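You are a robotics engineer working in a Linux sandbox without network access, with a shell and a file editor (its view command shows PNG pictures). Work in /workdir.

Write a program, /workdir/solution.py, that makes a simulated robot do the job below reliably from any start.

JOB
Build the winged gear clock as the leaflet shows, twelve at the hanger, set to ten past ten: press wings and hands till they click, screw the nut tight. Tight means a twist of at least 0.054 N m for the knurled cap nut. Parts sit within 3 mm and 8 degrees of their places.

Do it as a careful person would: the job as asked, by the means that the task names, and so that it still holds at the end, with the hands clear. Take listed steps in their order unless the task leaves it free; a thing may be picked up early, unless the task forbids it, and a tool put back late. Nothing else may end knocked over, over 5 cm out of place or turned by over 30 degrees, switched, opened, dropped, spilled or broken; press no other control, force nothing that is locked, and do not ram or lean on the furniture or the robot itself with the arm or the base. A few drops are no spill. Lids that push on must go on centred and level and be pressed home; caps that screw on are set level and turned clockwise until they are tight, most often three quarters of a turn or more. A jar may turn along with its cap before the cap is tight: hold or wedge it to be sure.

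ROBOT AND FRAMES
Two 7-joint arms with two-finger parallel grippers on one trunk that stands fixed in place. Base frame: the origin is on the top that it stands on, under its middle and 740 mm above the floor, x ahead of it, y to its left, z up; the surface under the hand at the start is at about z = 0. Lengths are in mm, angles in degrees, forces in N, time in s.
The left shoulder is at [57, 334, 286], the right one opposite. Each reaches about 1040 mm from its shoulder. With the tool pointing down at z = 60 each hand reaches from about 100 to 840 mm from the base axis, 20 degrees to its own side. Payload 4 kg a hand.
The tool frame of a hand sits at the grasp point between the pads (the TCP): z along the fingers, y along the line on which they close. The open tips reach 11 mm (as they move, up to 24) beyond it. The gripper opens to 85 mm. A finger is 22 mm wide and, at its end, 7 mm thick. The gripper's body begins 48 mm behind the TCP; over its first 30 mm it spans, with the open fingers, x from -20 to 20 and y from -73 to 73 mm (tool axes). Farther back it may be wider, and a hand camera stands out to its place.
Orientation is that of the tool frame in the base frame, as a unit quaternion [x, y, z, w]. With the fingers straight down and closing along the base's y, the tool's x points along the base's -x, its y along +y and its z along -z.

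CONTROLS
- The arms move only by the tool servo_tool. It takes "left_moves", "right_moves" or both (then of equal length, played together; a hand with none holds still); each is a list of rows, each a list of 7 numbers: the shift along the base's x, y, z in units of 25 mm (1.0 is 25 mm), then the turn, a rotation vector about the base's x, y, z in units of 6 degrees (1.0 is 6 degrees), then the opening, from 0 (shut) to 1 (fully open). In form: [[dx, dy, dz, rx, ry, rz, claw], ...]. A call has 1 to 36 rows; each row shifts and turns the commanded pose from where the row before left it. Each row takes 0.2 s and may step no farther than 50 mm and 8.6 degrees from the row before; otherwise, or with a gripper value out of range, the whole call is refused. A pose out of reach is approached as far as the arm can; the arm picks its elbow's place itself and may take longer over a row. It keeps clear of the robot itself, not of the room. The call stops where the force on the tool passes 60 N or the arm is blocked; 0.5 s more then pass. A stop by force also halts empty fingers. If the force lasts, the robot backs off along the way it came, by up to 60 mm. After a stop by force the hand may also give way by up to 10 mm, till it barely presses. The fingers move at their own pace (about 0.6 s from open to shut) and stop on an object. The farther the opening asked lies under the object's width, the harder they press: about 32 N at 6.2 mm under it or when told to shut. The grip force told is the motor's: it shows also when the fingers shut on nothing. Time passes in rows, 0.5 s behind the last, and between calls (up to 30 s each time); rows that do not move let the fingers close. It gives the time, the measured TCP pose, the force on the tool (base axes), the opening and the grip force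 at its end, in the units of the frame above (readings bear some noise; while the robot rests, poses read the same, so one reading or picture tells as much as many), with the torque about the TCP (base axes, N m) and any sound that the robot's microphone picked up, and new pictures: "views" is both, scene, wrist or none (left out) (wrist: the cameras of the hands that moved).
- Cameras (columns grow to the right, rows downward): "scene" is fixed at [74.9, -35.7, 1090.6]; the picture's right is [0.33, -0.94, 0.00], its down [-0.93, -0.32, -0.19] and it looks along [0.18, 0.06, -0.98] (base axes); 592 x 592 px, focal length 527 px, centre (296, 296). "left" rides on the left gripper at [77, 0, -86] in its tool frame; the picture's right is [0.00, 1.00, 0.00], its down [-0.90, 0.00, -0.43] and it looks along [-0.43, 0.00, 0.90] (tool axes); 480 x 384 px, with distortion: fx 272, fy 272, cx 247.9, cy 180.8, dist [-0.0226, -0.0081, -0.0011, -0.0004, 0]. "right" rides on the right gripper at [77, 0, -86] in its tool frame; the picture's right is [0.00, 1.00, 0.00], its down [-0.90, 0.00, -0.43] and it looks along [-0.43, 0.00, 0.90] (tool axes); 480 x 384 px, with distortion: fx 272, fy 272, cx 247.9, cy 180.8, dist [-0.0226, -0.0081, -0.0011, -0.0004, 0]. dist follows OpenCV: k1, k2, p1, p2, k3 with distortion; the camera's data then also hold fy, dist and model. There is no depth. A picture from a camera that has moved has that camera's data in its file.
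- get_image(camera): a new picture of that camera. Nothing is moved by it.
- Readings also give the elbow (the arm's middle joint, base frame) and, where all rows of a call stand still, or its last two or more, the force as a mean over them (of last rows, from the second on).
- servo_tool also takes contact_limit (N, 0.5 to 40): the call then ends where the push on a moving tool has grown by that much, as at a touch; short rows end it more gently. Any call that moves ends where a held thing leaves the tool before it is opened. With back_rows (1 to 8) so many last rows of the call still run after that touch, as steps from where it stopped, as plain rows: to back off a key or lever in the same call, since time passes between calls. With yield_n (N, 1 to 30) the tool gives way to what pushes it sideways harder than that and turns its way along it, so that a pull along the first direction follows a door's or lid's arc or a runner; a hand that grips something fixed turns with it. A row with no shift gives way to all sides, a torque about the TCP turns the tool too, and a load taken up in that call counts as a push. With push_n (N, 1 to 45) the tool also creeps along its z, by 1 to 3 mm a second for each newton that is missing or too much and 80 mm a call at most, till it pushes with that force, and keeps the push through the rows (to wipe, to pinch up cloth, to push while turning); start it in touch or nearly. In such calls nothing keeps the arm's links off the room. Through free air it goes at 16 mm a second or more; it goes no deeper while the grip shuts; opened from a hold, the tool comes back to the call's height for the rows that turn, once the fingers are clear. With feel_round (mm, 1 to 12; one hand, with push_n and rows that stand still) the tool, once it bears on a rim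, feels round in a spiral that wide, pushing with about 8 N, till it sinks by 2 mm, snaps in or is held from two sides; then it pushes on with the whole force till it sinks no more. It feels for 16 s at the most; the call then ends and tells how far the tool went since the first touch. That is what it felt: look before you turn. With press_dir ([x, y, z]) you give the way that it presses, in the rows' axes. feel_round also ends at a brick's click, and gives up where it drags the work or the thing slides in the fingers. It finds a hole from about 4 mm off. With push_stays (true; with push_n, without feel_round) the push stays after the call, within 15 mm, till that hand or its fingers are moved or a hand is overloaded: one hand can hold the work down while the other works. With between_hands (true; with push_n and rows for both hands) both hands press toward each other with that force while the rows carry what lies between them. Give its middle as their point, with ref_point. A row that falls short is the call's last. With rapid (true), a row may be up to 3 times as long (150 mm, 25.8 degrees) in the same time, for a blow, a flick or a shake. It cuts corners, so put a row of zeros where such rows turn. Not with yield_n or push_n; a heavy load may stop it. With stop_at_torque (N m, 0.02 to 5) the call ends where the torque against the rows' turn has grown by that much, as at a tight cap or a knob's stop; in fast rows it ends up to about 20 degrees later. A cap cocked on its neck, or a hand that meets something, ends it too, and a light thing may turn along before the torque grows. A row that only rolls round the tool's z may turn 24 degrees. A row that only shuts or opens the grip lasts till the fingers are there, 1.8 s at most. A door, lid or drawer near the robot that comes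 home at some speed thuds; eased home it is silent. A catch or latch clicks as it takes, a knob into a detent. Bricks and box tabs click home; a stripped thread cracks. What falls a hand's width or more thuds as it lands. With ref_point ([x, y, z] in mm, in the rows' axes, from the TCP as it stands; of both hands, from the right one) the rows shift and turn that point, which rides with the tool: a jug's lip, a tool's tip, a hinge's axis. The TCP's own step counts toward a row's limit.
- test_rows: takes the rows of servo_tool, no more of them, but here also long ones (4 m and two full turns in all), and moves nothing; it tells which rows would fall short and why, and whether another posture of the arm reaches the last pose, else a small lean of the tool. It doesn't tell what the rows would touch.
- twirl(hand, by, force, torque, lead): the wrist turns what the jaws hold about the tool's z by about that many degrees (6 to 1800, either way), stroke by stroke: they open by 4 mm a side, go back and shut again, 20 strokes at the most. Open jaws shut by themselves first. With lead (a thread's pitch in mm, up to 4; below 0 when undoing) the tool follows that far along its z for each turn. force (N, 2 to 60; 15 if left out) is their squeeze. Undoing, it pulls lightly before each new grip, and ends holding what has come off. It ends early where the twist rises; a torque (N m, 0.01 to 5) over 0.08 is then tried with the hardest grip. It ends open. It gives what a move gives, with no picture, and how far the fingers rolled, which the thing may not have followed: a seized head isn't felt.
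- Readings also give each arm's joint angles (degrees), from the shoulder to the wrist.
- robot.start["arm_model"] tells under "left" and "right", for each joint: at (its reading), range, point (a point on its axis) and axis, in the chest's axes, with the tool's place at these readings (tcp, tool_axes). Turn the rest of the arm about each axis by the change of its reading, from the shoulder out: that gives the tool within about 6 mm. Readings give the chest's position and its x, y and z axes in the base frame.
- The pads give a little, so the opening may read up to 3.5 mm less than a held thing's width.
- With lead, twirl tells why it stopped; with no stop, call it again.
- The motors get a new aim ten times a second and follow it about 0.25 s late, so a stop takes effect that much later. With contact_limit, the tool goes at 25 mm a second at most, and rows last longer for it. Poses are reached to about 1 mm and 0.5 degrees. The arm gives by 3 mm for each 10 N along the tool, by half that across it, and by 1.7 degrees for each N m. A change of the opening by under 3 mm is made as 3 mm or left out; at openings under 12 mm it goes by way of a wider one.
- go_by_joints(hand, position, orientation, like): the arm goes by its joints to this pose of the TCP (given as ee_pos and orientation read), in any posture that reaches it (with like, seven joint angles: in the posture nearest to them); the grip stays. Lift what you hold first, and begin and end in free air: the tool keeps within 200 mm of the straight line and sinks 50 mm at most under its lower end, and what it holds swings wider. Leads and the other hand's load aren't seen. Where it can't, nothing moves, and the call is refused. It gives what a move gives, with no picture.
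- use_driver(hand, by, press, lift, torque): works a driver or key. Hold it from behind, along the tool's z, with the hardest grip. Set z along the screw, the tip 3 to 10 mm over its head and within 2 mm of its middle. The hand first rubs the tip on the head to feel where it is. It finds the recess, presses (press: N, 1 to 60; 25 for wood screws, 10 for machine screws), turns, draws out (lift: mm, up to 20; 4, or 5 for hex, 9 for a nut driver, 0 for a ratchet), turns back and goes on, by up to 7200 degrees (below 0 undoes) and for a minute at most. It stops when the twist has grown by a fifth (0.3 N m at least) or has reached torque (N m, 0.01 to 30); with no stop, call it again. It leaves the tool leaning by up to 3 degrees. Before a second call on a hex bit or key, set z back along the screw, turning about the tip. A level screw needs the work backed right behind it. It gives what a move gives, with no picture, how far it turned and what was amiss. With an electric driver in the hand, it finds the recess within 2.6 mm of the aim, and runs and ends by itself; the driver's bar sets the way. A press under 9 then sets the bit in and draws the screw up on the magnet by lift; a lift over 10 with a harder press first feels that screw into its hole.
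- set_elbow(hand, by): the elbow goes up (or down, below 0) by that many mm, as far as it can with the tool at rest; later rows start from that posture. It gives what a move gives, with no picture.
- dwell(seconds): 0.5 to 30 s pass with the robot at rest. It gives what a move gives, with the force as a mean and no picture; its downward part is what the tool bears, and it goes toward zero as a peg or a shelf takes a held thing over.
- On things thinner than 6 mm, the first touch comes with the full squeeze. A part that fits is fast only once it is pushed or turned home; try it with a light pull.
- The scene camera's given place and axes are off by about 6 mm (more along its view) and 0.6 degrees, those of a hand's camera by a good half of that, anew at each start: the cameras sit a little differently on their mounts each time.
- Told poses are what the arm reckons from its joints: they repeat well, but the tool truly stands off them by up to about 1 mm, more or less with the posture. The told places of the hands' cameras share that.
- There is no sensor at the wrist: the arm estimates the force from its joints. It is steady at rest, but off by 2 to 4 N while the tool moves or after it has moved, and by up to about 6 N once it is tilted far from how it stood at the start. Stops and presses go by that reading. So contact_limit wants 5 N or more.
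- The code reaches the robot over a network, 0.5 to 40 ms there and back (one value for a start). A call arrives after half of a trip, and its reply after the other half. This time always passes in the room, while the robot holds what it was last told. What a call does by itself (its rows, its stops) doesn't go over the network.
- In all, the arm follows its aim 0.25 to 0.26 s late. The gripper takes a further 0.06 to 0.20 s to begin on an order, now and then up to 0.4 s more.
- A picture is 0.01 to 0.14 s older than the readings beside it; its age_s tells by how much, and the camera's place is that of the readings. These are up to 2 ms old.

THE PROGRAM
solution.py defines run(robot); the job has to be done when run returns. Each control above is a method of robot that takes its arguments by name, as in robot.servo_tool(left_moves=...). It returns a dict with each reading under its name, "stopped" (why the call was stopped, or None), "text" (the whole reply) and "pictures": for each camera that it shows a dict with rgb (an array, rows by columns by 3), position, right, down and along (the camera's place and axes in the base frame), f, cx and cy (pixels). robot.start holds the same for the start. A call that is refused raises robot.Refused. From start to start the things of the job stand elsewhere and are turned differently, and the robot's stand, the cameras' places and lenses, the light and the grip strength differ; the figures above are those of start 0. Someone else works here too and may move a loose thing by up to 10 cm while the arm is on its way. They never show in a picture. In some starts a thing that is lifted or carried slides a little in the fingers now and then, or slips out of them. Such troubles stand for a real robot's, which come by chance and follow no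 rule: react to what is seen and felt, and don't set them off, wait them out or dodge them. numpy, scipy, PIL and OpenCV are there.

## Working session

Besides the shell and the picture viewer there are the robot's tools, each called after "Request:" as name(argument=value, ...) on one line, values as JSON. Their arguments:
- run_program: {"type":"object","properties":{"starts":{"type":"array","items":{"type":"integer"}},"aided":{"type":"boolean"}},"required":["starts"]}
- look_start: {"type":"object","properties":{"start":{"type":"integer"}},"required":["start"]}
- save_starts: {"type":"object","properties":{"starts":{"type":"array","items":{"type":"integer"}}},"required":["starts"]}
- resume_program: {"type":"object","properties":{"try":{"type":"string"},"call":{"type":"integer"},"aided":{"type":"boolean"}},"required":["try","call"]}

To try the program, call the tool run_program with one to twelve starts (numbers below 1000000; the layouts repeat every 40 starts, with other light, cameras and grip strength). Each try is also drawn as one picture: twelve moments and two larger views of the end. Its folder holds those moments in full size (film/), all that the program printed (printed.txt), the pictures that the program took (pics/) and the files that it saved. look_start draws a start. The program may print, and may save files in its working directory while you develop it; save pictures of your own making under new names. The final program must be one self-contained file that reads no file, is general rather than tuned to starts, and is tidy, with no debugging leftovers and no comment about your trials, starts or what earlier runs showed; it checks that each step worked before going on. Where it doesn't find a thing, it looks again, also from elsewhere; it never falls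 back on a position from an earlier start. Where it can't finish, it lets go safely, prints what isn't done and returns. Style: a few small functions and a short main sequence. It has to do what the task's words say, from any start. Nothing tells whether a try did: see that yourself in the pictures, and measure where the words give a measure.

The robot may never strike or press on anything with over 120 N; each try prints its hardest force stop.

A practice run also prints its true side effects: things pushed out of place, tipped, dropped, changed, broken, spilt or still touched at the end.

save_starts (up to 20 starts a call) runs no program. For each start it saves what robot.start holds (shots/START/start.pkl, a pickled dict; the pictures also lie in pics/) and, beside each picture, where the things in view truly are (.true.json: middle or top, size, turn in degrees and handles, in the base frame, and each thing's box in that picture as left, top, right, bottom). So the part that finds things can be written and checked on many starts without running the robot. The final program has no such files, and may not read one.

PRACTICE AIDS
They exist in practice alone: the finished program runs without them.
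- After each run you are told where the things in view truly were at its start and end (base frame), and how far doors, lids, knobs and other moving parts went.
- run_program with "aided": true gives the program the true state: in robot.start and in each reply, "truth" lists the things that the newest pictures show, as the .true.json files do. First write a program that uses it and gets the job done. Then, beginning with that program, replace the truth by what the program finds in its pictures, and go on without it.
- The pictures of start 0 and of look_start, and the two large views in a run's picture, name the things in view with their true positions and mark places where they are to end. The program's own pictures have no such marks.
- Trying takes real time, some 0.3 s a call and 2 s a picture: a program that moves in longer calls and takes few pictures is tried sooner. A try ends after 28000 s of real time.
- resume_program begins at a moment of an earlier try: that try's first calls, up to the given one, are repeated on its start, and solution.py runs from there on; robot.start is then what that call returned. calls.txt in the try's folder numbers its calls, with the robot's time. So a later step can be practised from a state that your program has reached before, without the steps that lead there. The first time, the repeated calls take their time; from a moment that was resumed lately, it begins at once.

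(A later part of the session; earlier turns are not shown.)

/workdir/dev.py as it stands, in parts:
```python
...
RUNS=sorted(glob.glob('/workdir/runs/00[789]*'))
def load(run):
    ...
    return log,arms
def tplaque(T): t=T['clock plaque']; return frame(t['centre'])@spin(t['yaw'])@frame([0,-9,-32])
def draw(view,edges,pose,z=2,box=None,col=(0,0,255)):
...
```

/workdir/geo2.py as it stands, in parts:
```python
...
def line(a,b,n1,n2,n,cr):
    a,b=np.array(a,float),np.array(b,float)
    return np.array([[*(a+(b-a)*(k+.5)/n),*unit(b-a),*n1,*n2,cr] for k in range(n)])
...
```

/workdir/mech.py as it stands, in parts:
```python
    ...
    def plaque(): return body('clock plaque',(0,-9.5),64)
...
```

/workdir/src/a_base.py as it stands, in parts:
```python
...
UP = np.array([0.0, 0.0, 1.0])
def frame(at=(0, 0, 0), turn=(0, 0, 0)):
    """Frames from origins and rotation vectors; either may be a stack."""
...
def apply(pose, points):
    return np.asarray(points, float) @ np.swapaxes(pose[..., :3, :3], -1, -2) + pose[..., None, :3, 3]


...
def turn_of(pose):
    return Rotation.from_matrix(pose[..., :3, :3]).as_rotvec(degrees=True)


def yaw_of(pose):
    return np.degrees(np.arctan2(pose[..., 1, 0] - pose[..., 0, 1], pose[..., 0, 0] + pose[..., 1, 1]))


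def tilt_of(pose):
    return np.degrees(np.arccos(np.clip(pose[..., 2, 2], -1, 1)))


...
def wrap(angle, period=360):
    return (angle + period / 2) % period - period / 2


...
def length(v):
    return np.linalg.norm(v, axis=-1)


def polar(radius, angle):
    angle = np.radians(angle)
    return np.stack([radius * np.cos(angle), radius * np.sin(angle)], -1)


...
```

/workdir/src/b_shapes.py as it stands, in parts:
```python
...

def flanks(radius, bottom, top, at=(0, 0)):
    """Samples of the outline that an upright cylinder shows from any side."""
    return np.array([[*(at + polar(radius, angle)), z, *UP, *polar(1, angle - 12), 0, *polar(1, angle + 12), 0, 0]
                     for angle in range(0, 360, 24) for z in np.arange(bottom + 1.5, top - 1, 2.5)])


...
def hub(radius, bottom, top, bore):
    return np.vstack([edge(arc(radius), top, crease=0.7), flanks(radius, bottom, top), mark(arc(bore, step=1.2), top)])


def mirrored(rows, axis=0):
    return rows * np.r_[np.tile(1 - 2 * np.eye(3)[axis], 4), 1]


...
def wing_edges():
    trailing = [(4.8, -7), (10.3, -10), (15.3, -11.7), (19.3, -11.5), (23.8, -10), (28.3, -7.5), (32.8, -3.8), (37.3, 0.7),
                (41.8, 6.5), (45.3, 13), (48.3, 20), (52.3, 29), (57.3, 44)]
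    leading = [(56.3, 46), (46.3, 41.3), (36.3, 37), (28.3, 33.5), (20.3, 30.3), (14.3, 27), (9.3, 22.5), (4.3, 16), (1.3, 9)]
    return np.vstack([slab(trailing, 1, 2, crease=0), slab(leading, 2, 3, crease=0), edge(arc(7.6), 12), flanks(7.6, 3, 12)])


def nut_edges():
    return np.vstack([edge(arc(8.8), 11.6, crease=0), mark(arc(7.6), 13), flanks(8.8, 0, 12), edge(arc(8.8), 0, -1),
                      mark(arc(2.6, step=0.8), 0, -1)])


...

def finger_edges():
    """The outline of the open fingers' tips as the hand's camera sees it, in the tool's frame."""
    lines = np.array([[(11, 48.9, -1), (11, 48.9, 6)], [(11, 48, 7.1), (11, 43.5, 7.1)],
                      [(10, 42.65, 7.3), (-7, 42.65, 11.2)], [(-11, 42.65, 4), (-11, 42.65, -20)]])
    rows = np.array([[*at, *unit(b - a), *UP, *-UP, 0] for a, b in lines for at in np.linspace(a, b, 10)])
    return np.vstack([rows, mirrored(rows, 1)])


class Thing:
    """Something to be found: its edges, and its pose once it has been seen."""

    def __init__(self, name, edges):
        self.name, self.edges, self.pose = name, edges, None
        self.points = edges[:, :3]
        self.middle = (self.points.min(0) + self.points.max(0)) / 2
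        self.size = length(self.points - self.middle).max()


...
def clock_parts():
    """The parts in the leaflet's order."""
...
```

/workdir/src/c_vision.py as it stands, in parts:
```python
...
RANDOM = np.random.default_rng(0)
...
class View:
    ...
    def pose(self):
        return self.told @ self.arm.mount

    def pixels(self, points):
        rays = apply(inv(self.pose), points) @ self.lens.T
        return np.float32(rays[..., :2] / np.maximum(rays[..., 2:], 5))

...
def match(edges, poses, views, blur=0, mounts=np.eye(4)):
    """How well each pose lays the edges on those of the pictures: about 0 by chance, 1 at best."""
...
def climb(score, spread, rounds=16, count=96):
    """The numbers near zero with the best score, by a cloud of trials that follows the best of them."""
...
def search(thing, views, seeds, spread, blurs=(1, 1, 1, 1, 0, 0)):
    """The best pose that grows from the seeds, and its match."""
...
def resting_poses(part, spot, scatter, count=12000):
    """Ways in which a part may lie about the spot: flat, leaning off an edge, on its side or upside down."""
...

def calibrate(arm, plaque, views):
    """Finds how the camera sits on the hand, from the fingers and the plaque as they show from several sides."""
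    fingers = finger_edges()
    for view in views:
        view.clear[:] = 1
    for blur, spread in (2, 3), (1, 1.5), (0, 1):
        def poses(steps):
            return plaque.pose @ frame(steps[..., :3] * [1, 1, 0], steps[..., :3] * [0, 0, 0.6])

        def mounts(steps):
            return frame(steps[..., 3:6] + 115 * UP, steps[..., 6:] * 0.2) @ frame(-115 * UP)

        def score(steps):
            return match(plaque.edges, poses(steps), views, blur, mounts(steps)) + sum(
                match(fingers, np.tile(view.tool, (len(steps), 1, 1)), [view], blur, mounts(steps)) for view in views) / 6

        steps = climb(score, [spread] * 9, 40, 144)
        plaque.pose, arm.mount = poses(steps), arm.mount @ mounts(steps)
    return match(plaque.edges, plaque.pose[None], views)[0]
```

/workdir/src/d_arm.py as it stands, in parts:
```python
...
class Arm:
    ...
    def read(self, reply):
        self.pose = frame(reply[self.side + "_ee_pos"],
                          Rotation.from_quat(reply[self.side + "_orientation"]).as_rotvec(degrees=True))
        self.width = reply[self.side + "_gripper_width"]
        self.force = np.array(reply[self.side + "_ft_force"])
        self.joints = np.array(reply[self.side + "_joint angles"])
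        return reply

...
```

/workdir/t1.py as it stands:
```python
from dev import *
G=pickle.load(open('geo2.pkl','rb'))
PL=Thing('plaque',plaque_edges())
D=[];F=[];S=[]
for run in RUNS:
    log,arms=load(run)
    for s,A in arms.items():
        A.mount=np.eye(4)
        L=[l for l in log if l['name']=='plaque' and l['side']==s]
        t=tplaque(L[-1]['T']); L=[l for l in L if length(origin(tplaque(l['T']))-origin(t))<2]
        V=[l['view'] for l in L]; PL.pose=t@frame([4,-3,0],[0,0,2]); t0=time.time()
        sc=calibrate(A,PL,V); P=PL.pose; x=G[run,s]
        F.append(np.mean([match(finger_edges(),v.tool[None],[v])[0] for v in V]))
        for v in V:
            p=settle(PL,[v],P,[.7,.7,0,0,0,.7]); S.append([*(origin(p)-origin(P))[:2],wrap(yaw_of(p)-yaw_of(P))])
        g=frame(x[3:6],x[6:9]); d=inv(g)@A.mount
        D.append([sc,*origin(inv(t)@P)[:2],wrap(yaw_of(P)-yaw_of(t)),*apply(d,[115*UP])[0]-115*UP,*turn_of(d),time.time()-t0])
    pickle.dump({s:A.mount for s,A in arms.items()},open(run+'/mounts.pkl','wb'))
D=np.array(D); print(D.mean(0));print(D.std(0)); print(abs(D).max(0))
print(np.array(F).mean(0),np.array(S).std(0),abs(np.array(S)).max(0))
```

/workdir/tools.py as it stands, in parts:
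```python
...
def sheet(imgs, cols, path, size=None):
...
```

View /workdir/v/s1.png

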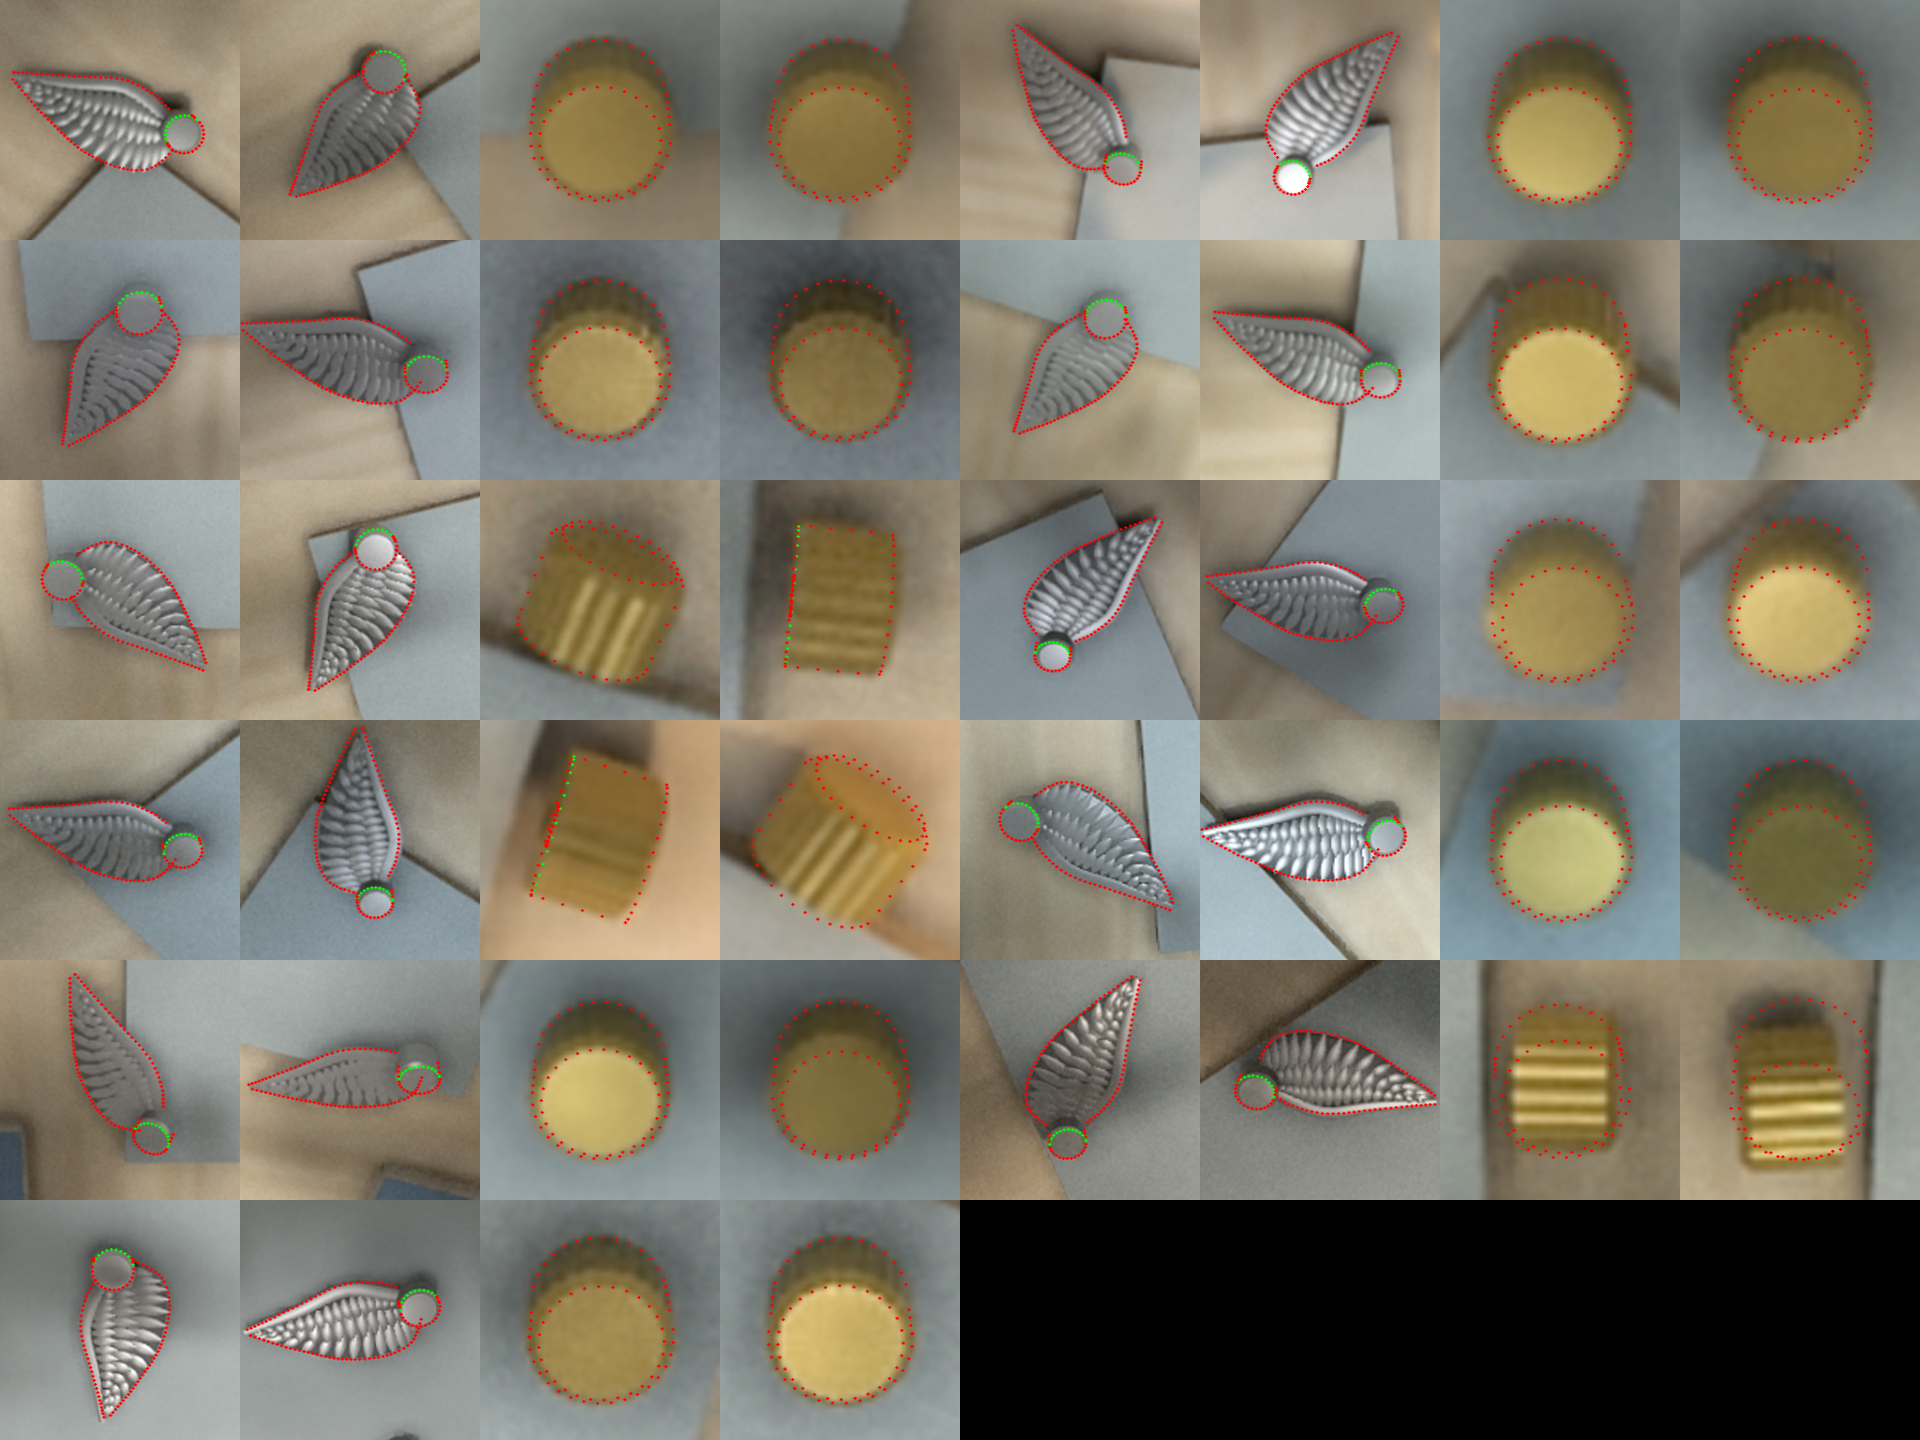

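View /workdir/v/s.png

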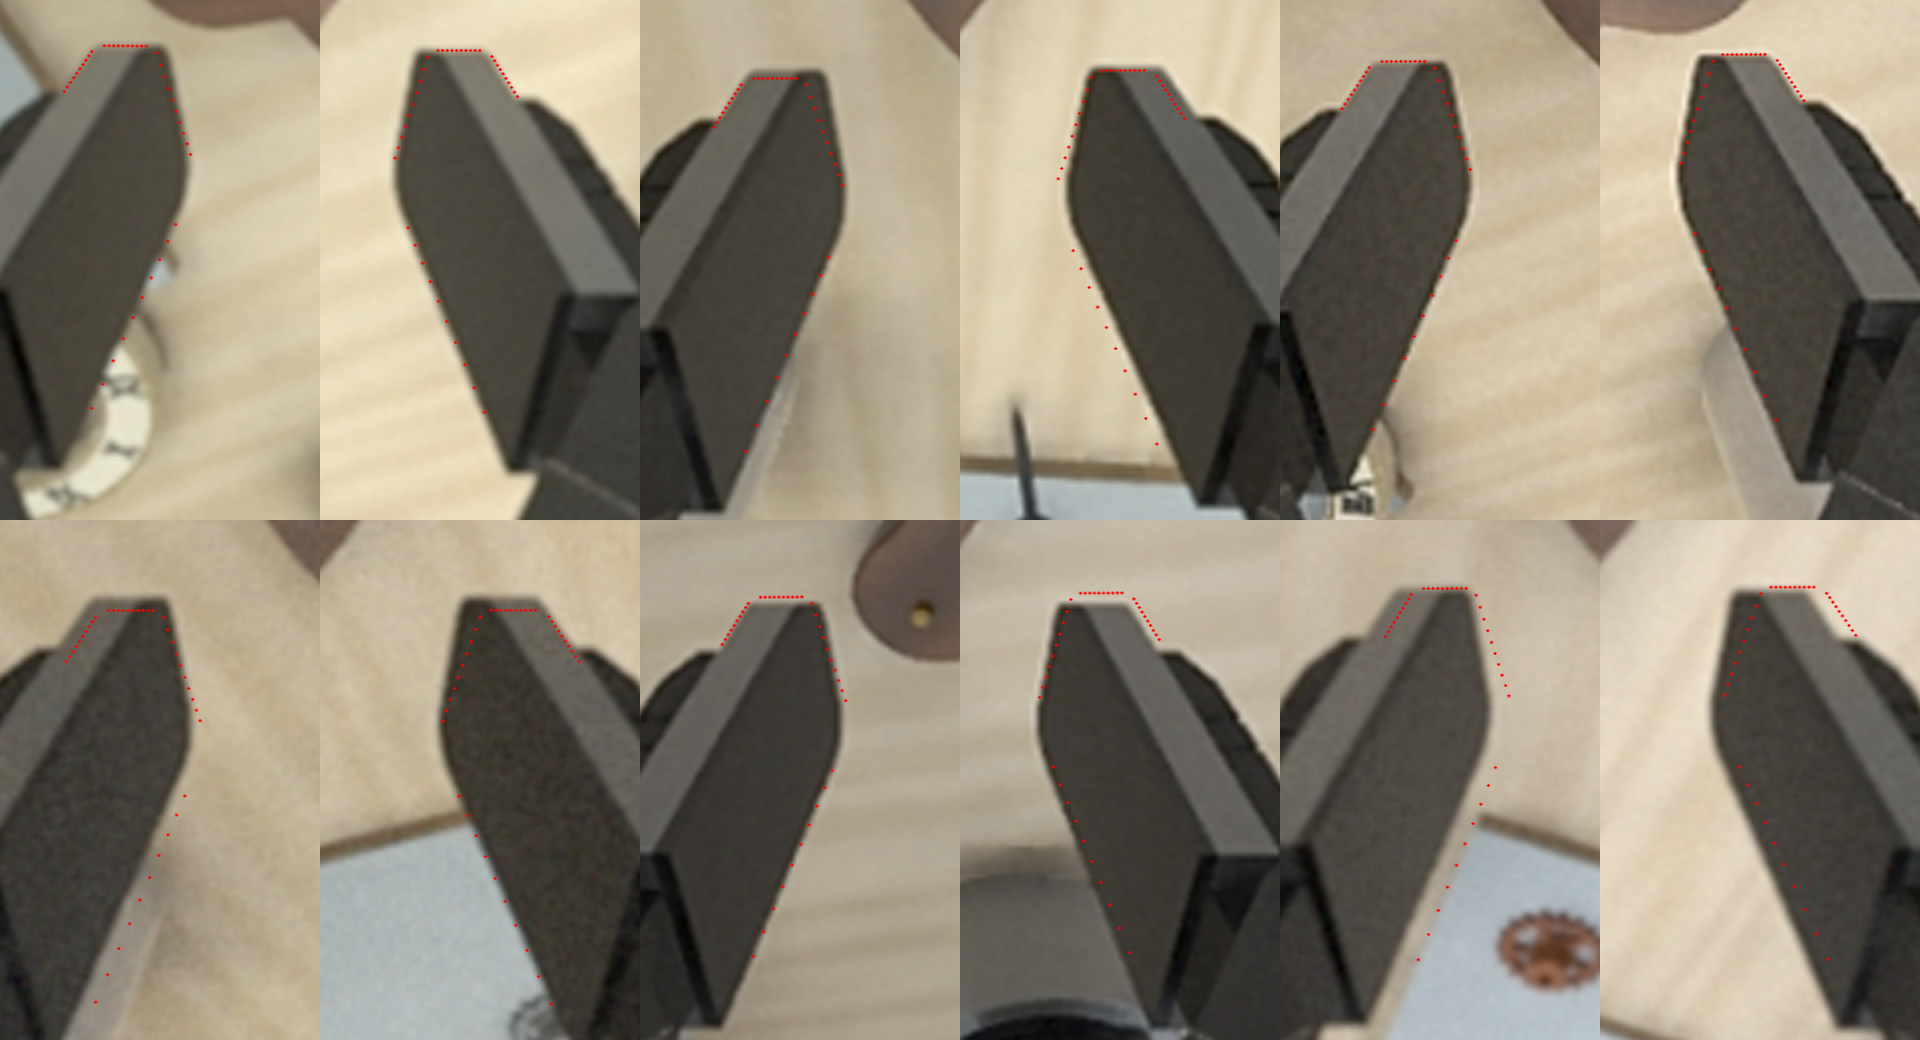

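```bash
cd /workdir; python - <<'E'
s=open('src/b_shapes.py').read()
a=s.index("def finger_edges"); b=s.index("class Thing"); s=s[:a]+s[b:]
s=s.replace('''def mirrored(rows, axis=0):
    return rows * np.r_[np.tile(1 - 2 * np.eye(3)[axis], 4), 1]''','''def mirrored(rows):
    return rows * np.r_[np.tile((-1, 1, 1), 4), 1]''')
s=s.replace("def flanks(radius, bottom, top, at=(0, 0)):","def flanks(radius, bottom, top, ribs=0.0):").replace("[*(at + polar(radius, angle)), z, *UP, *polar(1, angle - 12), 0, *polar(1, angle + 12), 0, 0]","[*polar(radius, angle), z, *UP, *polar(1, angle - 12), 0, *polar(1, angle + 12), 0, ribs]")
s=s.replace("flanks(8.8, 0, 12)","flanks(8.8, 0, 12, 0.6)")
open('src/b_shapes.py','w').write(s)
s=open('src/c_vision.py').read()
a=s.index("def calibrate")
s=s[:a]+'''def calibrate(arm, plaque, views):
    """Finds how the camera sits on the hand, from the plaque as it shows from several sides."""
    def poses(steps):
        return plaque.pose @ frame(steps[..., :3] * [1, 1, 0], steps[..., :3] * [0, 0, 0.6])

    def mounts(steps):
        return frame(steps[..., 3:6] + 200 * UP, steps[..., 6:] * 0.2) @ frame(-200 * UP)

    for blur, spread in (2, 3), (1, 1.5), (0, 1):
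        steps = climb(lambda steps: match(plaque.edges, poses(steps), views, blur, mounts(steps))
                      - 0.03 * length(turn_of(arm.mount @ mounts(steps))) ** 2, [spread] * 9, 40, 144)
        plaque.pose, arm.mount = poses(steps), arm.mount @ mounts(steps)
'''
open('src/c_vision.py','w').write(s)
s=open('t1.py').read()
s=s.replace("sc=calibrate(A,PL,V);","calibrate(A,PL,V); sc=match(PL.edges,PL.pose[None],V)[0];").replace("        F.append(np.mean([match(finger_edges(),v.tool[None],[v])[0] for v in V]))\n","        F.append(0)\n")
open('t1.py','w').write(s)
E
python t1.py
cat > t4.py <<'E'
from dev import *
NAME={'brass gear':'large brass gear','black gear':'small black gear','cap nut':'knurled cap nut'}
OFF={'left wing':(26.3,-16),'right wing':(-26.3,-16),'hour hand':(0,-18.5),'minute hand':(0,-29.5)}
parts=[p for p in clock_parts() if p.colour]
out={}; S={}; C={}
for run in RUNS:
    log,arms=load(run)
    for p in parts:
        n=NAME.get(p.name,p.name); L=[l for l in log if l['name']==n]
        if len(L)<2: continue
        t=L[-1]['T'][n]; V=[l['view'] for l in L]; c=np.array(t['centre'])
        P,sc=search(p,V,resting_poses(p,c+RANDOM.normal(size=3)*3,4),np.full(6,1.5))
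        o=OFF.get(p.name,(0,0)); e=apply(P,[[-o[0],-o[1],p.hub[2]/2]])[0]-c
        out[run,p.name]=P
        wrong=[(search(q,V,resting_poses(q,c,4),np.full(6,1.5))[1],q.name) for q in parts if q is not p and (q.colour==p.colour or 'gear' in q.name and 'gear' in p.name)]
        S.setdefault(p.name,[]).append([sc,length(e),abs(tilt_of(P)-t['tilt']),abs(wrap(yaw_of(P)-t['yaw'],360/p.symmetry))*(t['tilt']<60)])
        for w,qn in wrong: C.setdefault(qn,[]).append((round(w,2),p.name[:6]))
for k,v in S.items(): v=np.array(v); print(k,'score',v[:,0].min().round(2),v[:,0].mean().round(2),'max err',v[:,1:].max(0),'wrong',[(float(a),b) for a,b in sorted(C[k])[::-1][:3]])
pickle.dump(out,open('fits.pkl','wb'))
E
python t4.py
```

```text
[ 0.74 -0.02  0.16  0.13 -0.12  0.04 -0.03  0.01  0.05 -0.05  0.59]
[0.01 0.82 0.71 0.32 0.46 0.46 0.41 0.14 0.15 0.21 0.02]
[0.76 2.44 1.42 0.69 1.   1.12 1.14 0.42 0.31 0.35 0.64]
0.0 [0.09 0.09 0.07] [0.24 0.23 0.21]
steel gear score 0.32 0.39 max err [2.21 2.62 0.45] wrong [(0.36000001430511475, 'right '), (0.3499999940395355, 'right '), (0.3400000035762787, 'right ')]
copper gear score 0.36 0.46 max err [1.82 0.72 3.03] wrong [(0.27000001072883606, 'verdig'), (0.25999999046325684, 'black '), (0.25, 'verdig')]
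brass gear score 0.48 0.5 max err [1.79 1.22 0.53] wrong [(0.5299999713897705, 'cap nu'), (0.33000001311302185, 'cap nu'), (0.3100000023841858, 'copper')]
left wing score 0.35 0.39 max err [ 2.48 12.73  2.4 ] wrong [(0.36000001430511475, 'right '), (0.33000001311302185, 'right '), (0.33000001311302185, 'right ')]
right wing score 0.3 0.36 max err [ 4.77 14.79  3.79] wrong [(0.41999998688697815, 'left w'), (0.38999998569488525, 'left w'), (0.3799999952316284, 'left w')]
black gear score 0.4 0.43 max err [2.25 1.82 1.5 ] wrong [(0.46000000834465027, 'minute'), (0.4300000071525574, 'minute'), (0.3799999952316284, 'minute')]
verdigris gear score 0.31 0.42 max err [16.53 75.15 38.8 ] wrong [(0.27000001072883606, 'steel '), (0.25999999046325684, 'steel '), (0.25999999046325684, 'steel ')]
hour hand score 0.46 0.55 max err [1.74 3.46 1.49] wrong [(0.5600000023841858, 'minute'), (0.4000000059604645, 'minute'), (0.3700000047683716, 'minute')]
minute hand score 0.56 0.59 max err [2.78 2.46 1.57] wrong [(0.46000000834465027, 'hour h'), (0.3799999952316284, 'hour h'), (0.3499999940395355, 'hour h')]
cap nut score 0.41 0.54 max err [ 2.3   7.01 13.7 ] wrong [(0.28999999165534973, 'brass '), (0.27000001072883606, 'brass '), (0.27000001072883606, 'brass ')]
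```

```bash
cd /workdir; cat > t5.py <<'E'
from dev import *
F=pickle.load(open('fits.pkl','rb'))
parts=[p for p in clock_parts() if p.colour]
NAME={'brass gear':'large brass gear','black gear':'small black gear','cap nut':'knurled cap nut'}
def feats(rgb):
    c=np.log(np.float32(rgb)+4); return np.stack([c[...,0]-c[...,2],c[...,1]-(c[...,0]+c[...,2])/2,c.mean(-1)],-1)
cols={'steel gear':(128,128,128),'copper gear':(0,80,220),'brass gear':(0,200,220),'left wing':(200,0,200),'right wing':(200,0,200),'black gear':(0,0,0),'verdigris gear':(120,170,0),'hour hand':(80,0,0),'minute hand':(80,0,0),'cap nut':(0,130,130),'board':(255,120,0),'table':(120,170,255)}
im=np.full((800,1600,3),255,np.uint8)
def put(f,n,ref):
    cv2.circle(im,(int(300+f[0]*300),int(400-f[1]*600)),3,cols[n],-1); cv2.circle(im,(int(1100+f[0]*300),int(300-(f[2]-ref)*200)),3,cols[n],-1)
for run in RUNS:
    log,arms=load(run)
    for l in log:
        v=l['view']; f=feats(v.rgb); bg=feats(cv2.medianBlur(v.rgb,71))
        if l['name']=='plaque': continue
        for p in parts:
            if (run,p.name) not in F or l['name'] not in ('survey',NAME.get(p.name,p.name)): continue
            E=p.edges[(p.edges[:,8]==1)&(length(p.edges[:,9:12])>0)]
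            uv=v.pixels(apply(F[run,p.name],E[:,:3]-1.3*E[:,9:12])).round().astype(int)
            if (uv<5).any() or (uv>[474,378]).any() or v.clear[uv[:,1],uv[:,0]].min()==0: continue
            put(np.median(f[uv[:,1],uv[:,0]],0),p.name,np.median(bg[uv[:,1],uv[:,0],2]))
        if l['name']=='survey':
            for b in ('gear board','ring board'):
                if b not in l['T']: continue
                for n,d in (('board',0),('table',-125)):
                    u=v.pixels([np.add(l['T'][b]['centre'],[0,-np.sign(l['T']['clock plaque']['centre'][1]-l['T'][b]['centre'][1])*d,0])])[0].astype(int)
                    if (u>5).all() and (u<[474,378]).all() and v.clear[u[1],u[0]]: put(bg[u[1],u[0]],n,bg[u[1],u[0],2])
for x in np.arange(-1,1.6,.25):
    for o in (300,1100): cv2.putText(im,'%.2f'%x,(int(o+x*300)-15,790),0,.45,(0,0,0)); cv2.line(im,(int(o+x*300),0),(int(o+x*300),770),(220,220,220))
for y in np.arange(-.6,.7,.1): cv2.putText(im,'%.1f'%y,(2,int(400-y*600)),0,.45,(0,0,0))
for y in np.arange(-2,1.1,.25): cv2.putText(im,'%.2f'%y,(810,int(300-y*200)),0,.45,(0,0,0))
cv2.imwrite('v/s.png',im)
E
python t5.py
```

```text
(no output)
```

View /workdir/v/s.png

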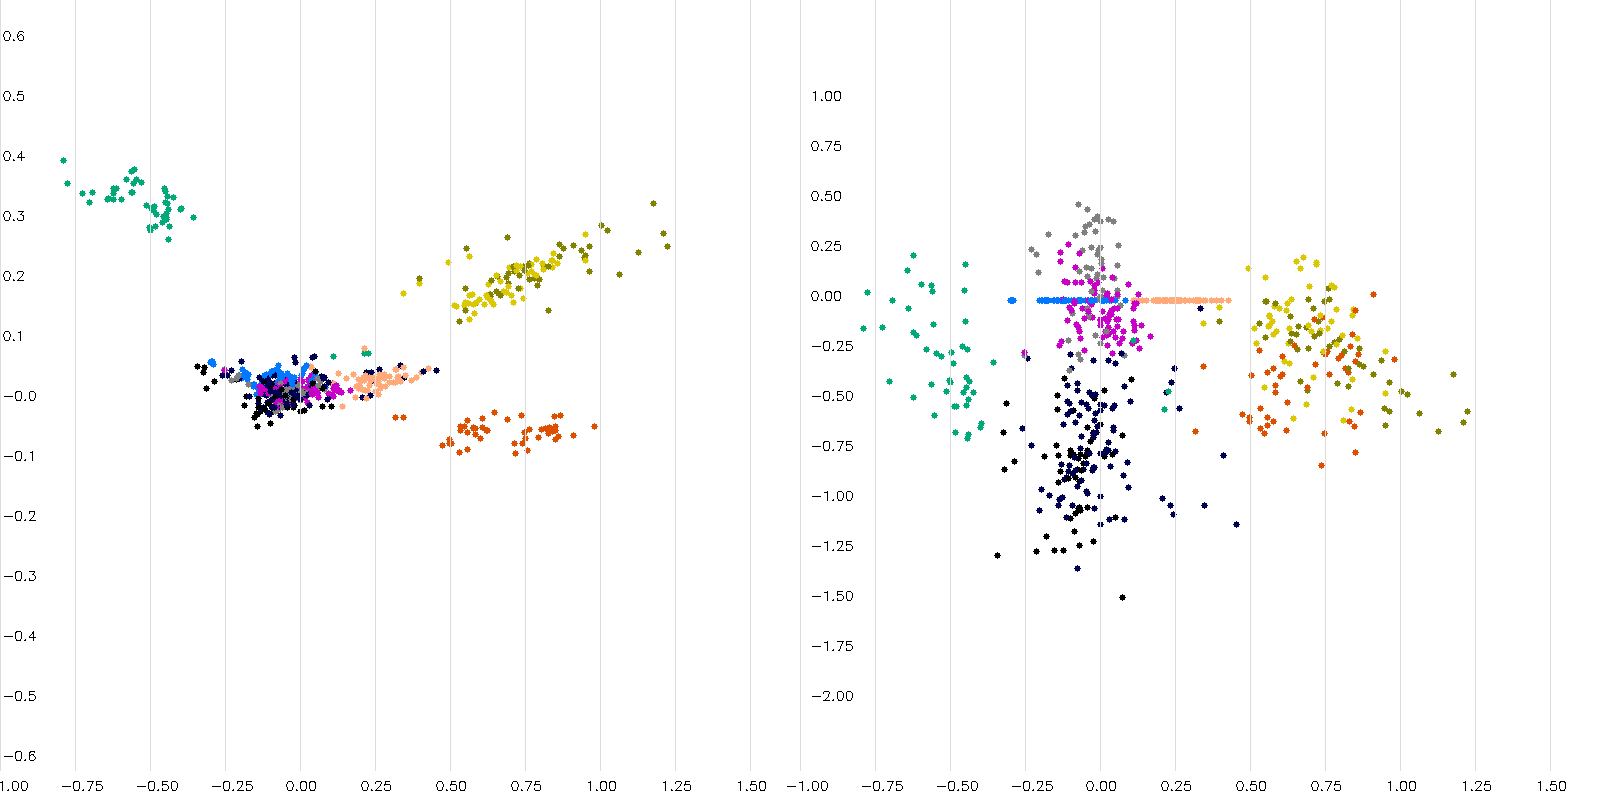

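```bash
cd /workdir; cat > t6.py <<'E'
from dev import *
from tools import grid
F=pickle.load(open('fits.pkl','rb'))
res=.1; g=np.arange(-15,65,res)+res/2; X,Y=np.meshgrid(g,(g-5)[::-1])
acc={0:[],1:[]}
for run in RUNS:
    log,arms=load(run)
    for l in log:
        if 'wing' not in l['name']: continue
        P=F[run,l['name']]
        if abs(tilt_of(P)-l['T'][l['name']]['tilt'])>4: continue
        s=-1 if 'left' in l['name'] else 1
        uv=l['view'].pixels(apply(P,np.stack([s*X,Y,0*X+3],-1).reshape(-1,3))).reshape(X.shape+(2,))
        im=np.log(cv2.remap(l['view'].rgb,uv[...,0],uv[...,1],cv2.INTER_CUBIC).mean(2)+5)
        im=im-cv2.GaussianBlur(im,(0,0),25); acc[s>0].append(im/im[150:650,150:650].std())
ims=[]
E=wing_edges()
for k in (0,1):
    m=np.mean(acc[k],0); im=cv2.cvtColor(np.uint8(np.clip(128+m*55,0,255)),cv2.COLOR_GRAY2BGR)
    for v in range(-10,70,10):
        cv2.putText(im,str(v),(int((v+15)/res),795),0,.5,(255,0,0)); cv2.putText(im,str(v),(0,int((60-v)/res)),0,.5,(255,0,0))
        for u in range(-10,70,10): cv2.drawMarker(im,(int((v+15)/res),int((60-u)/res)),(255,100,0),0,7)
    for p in E[E[:,2]<4]: cv2.circle(im,(int((p[0]+15)/res),int((60-p[1])/res)),1,(0,0,255),-1)
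    ims.append(im)
sheet(ims,2,'v/s.png')
E
python t6.py
```

```text
(no output)
```

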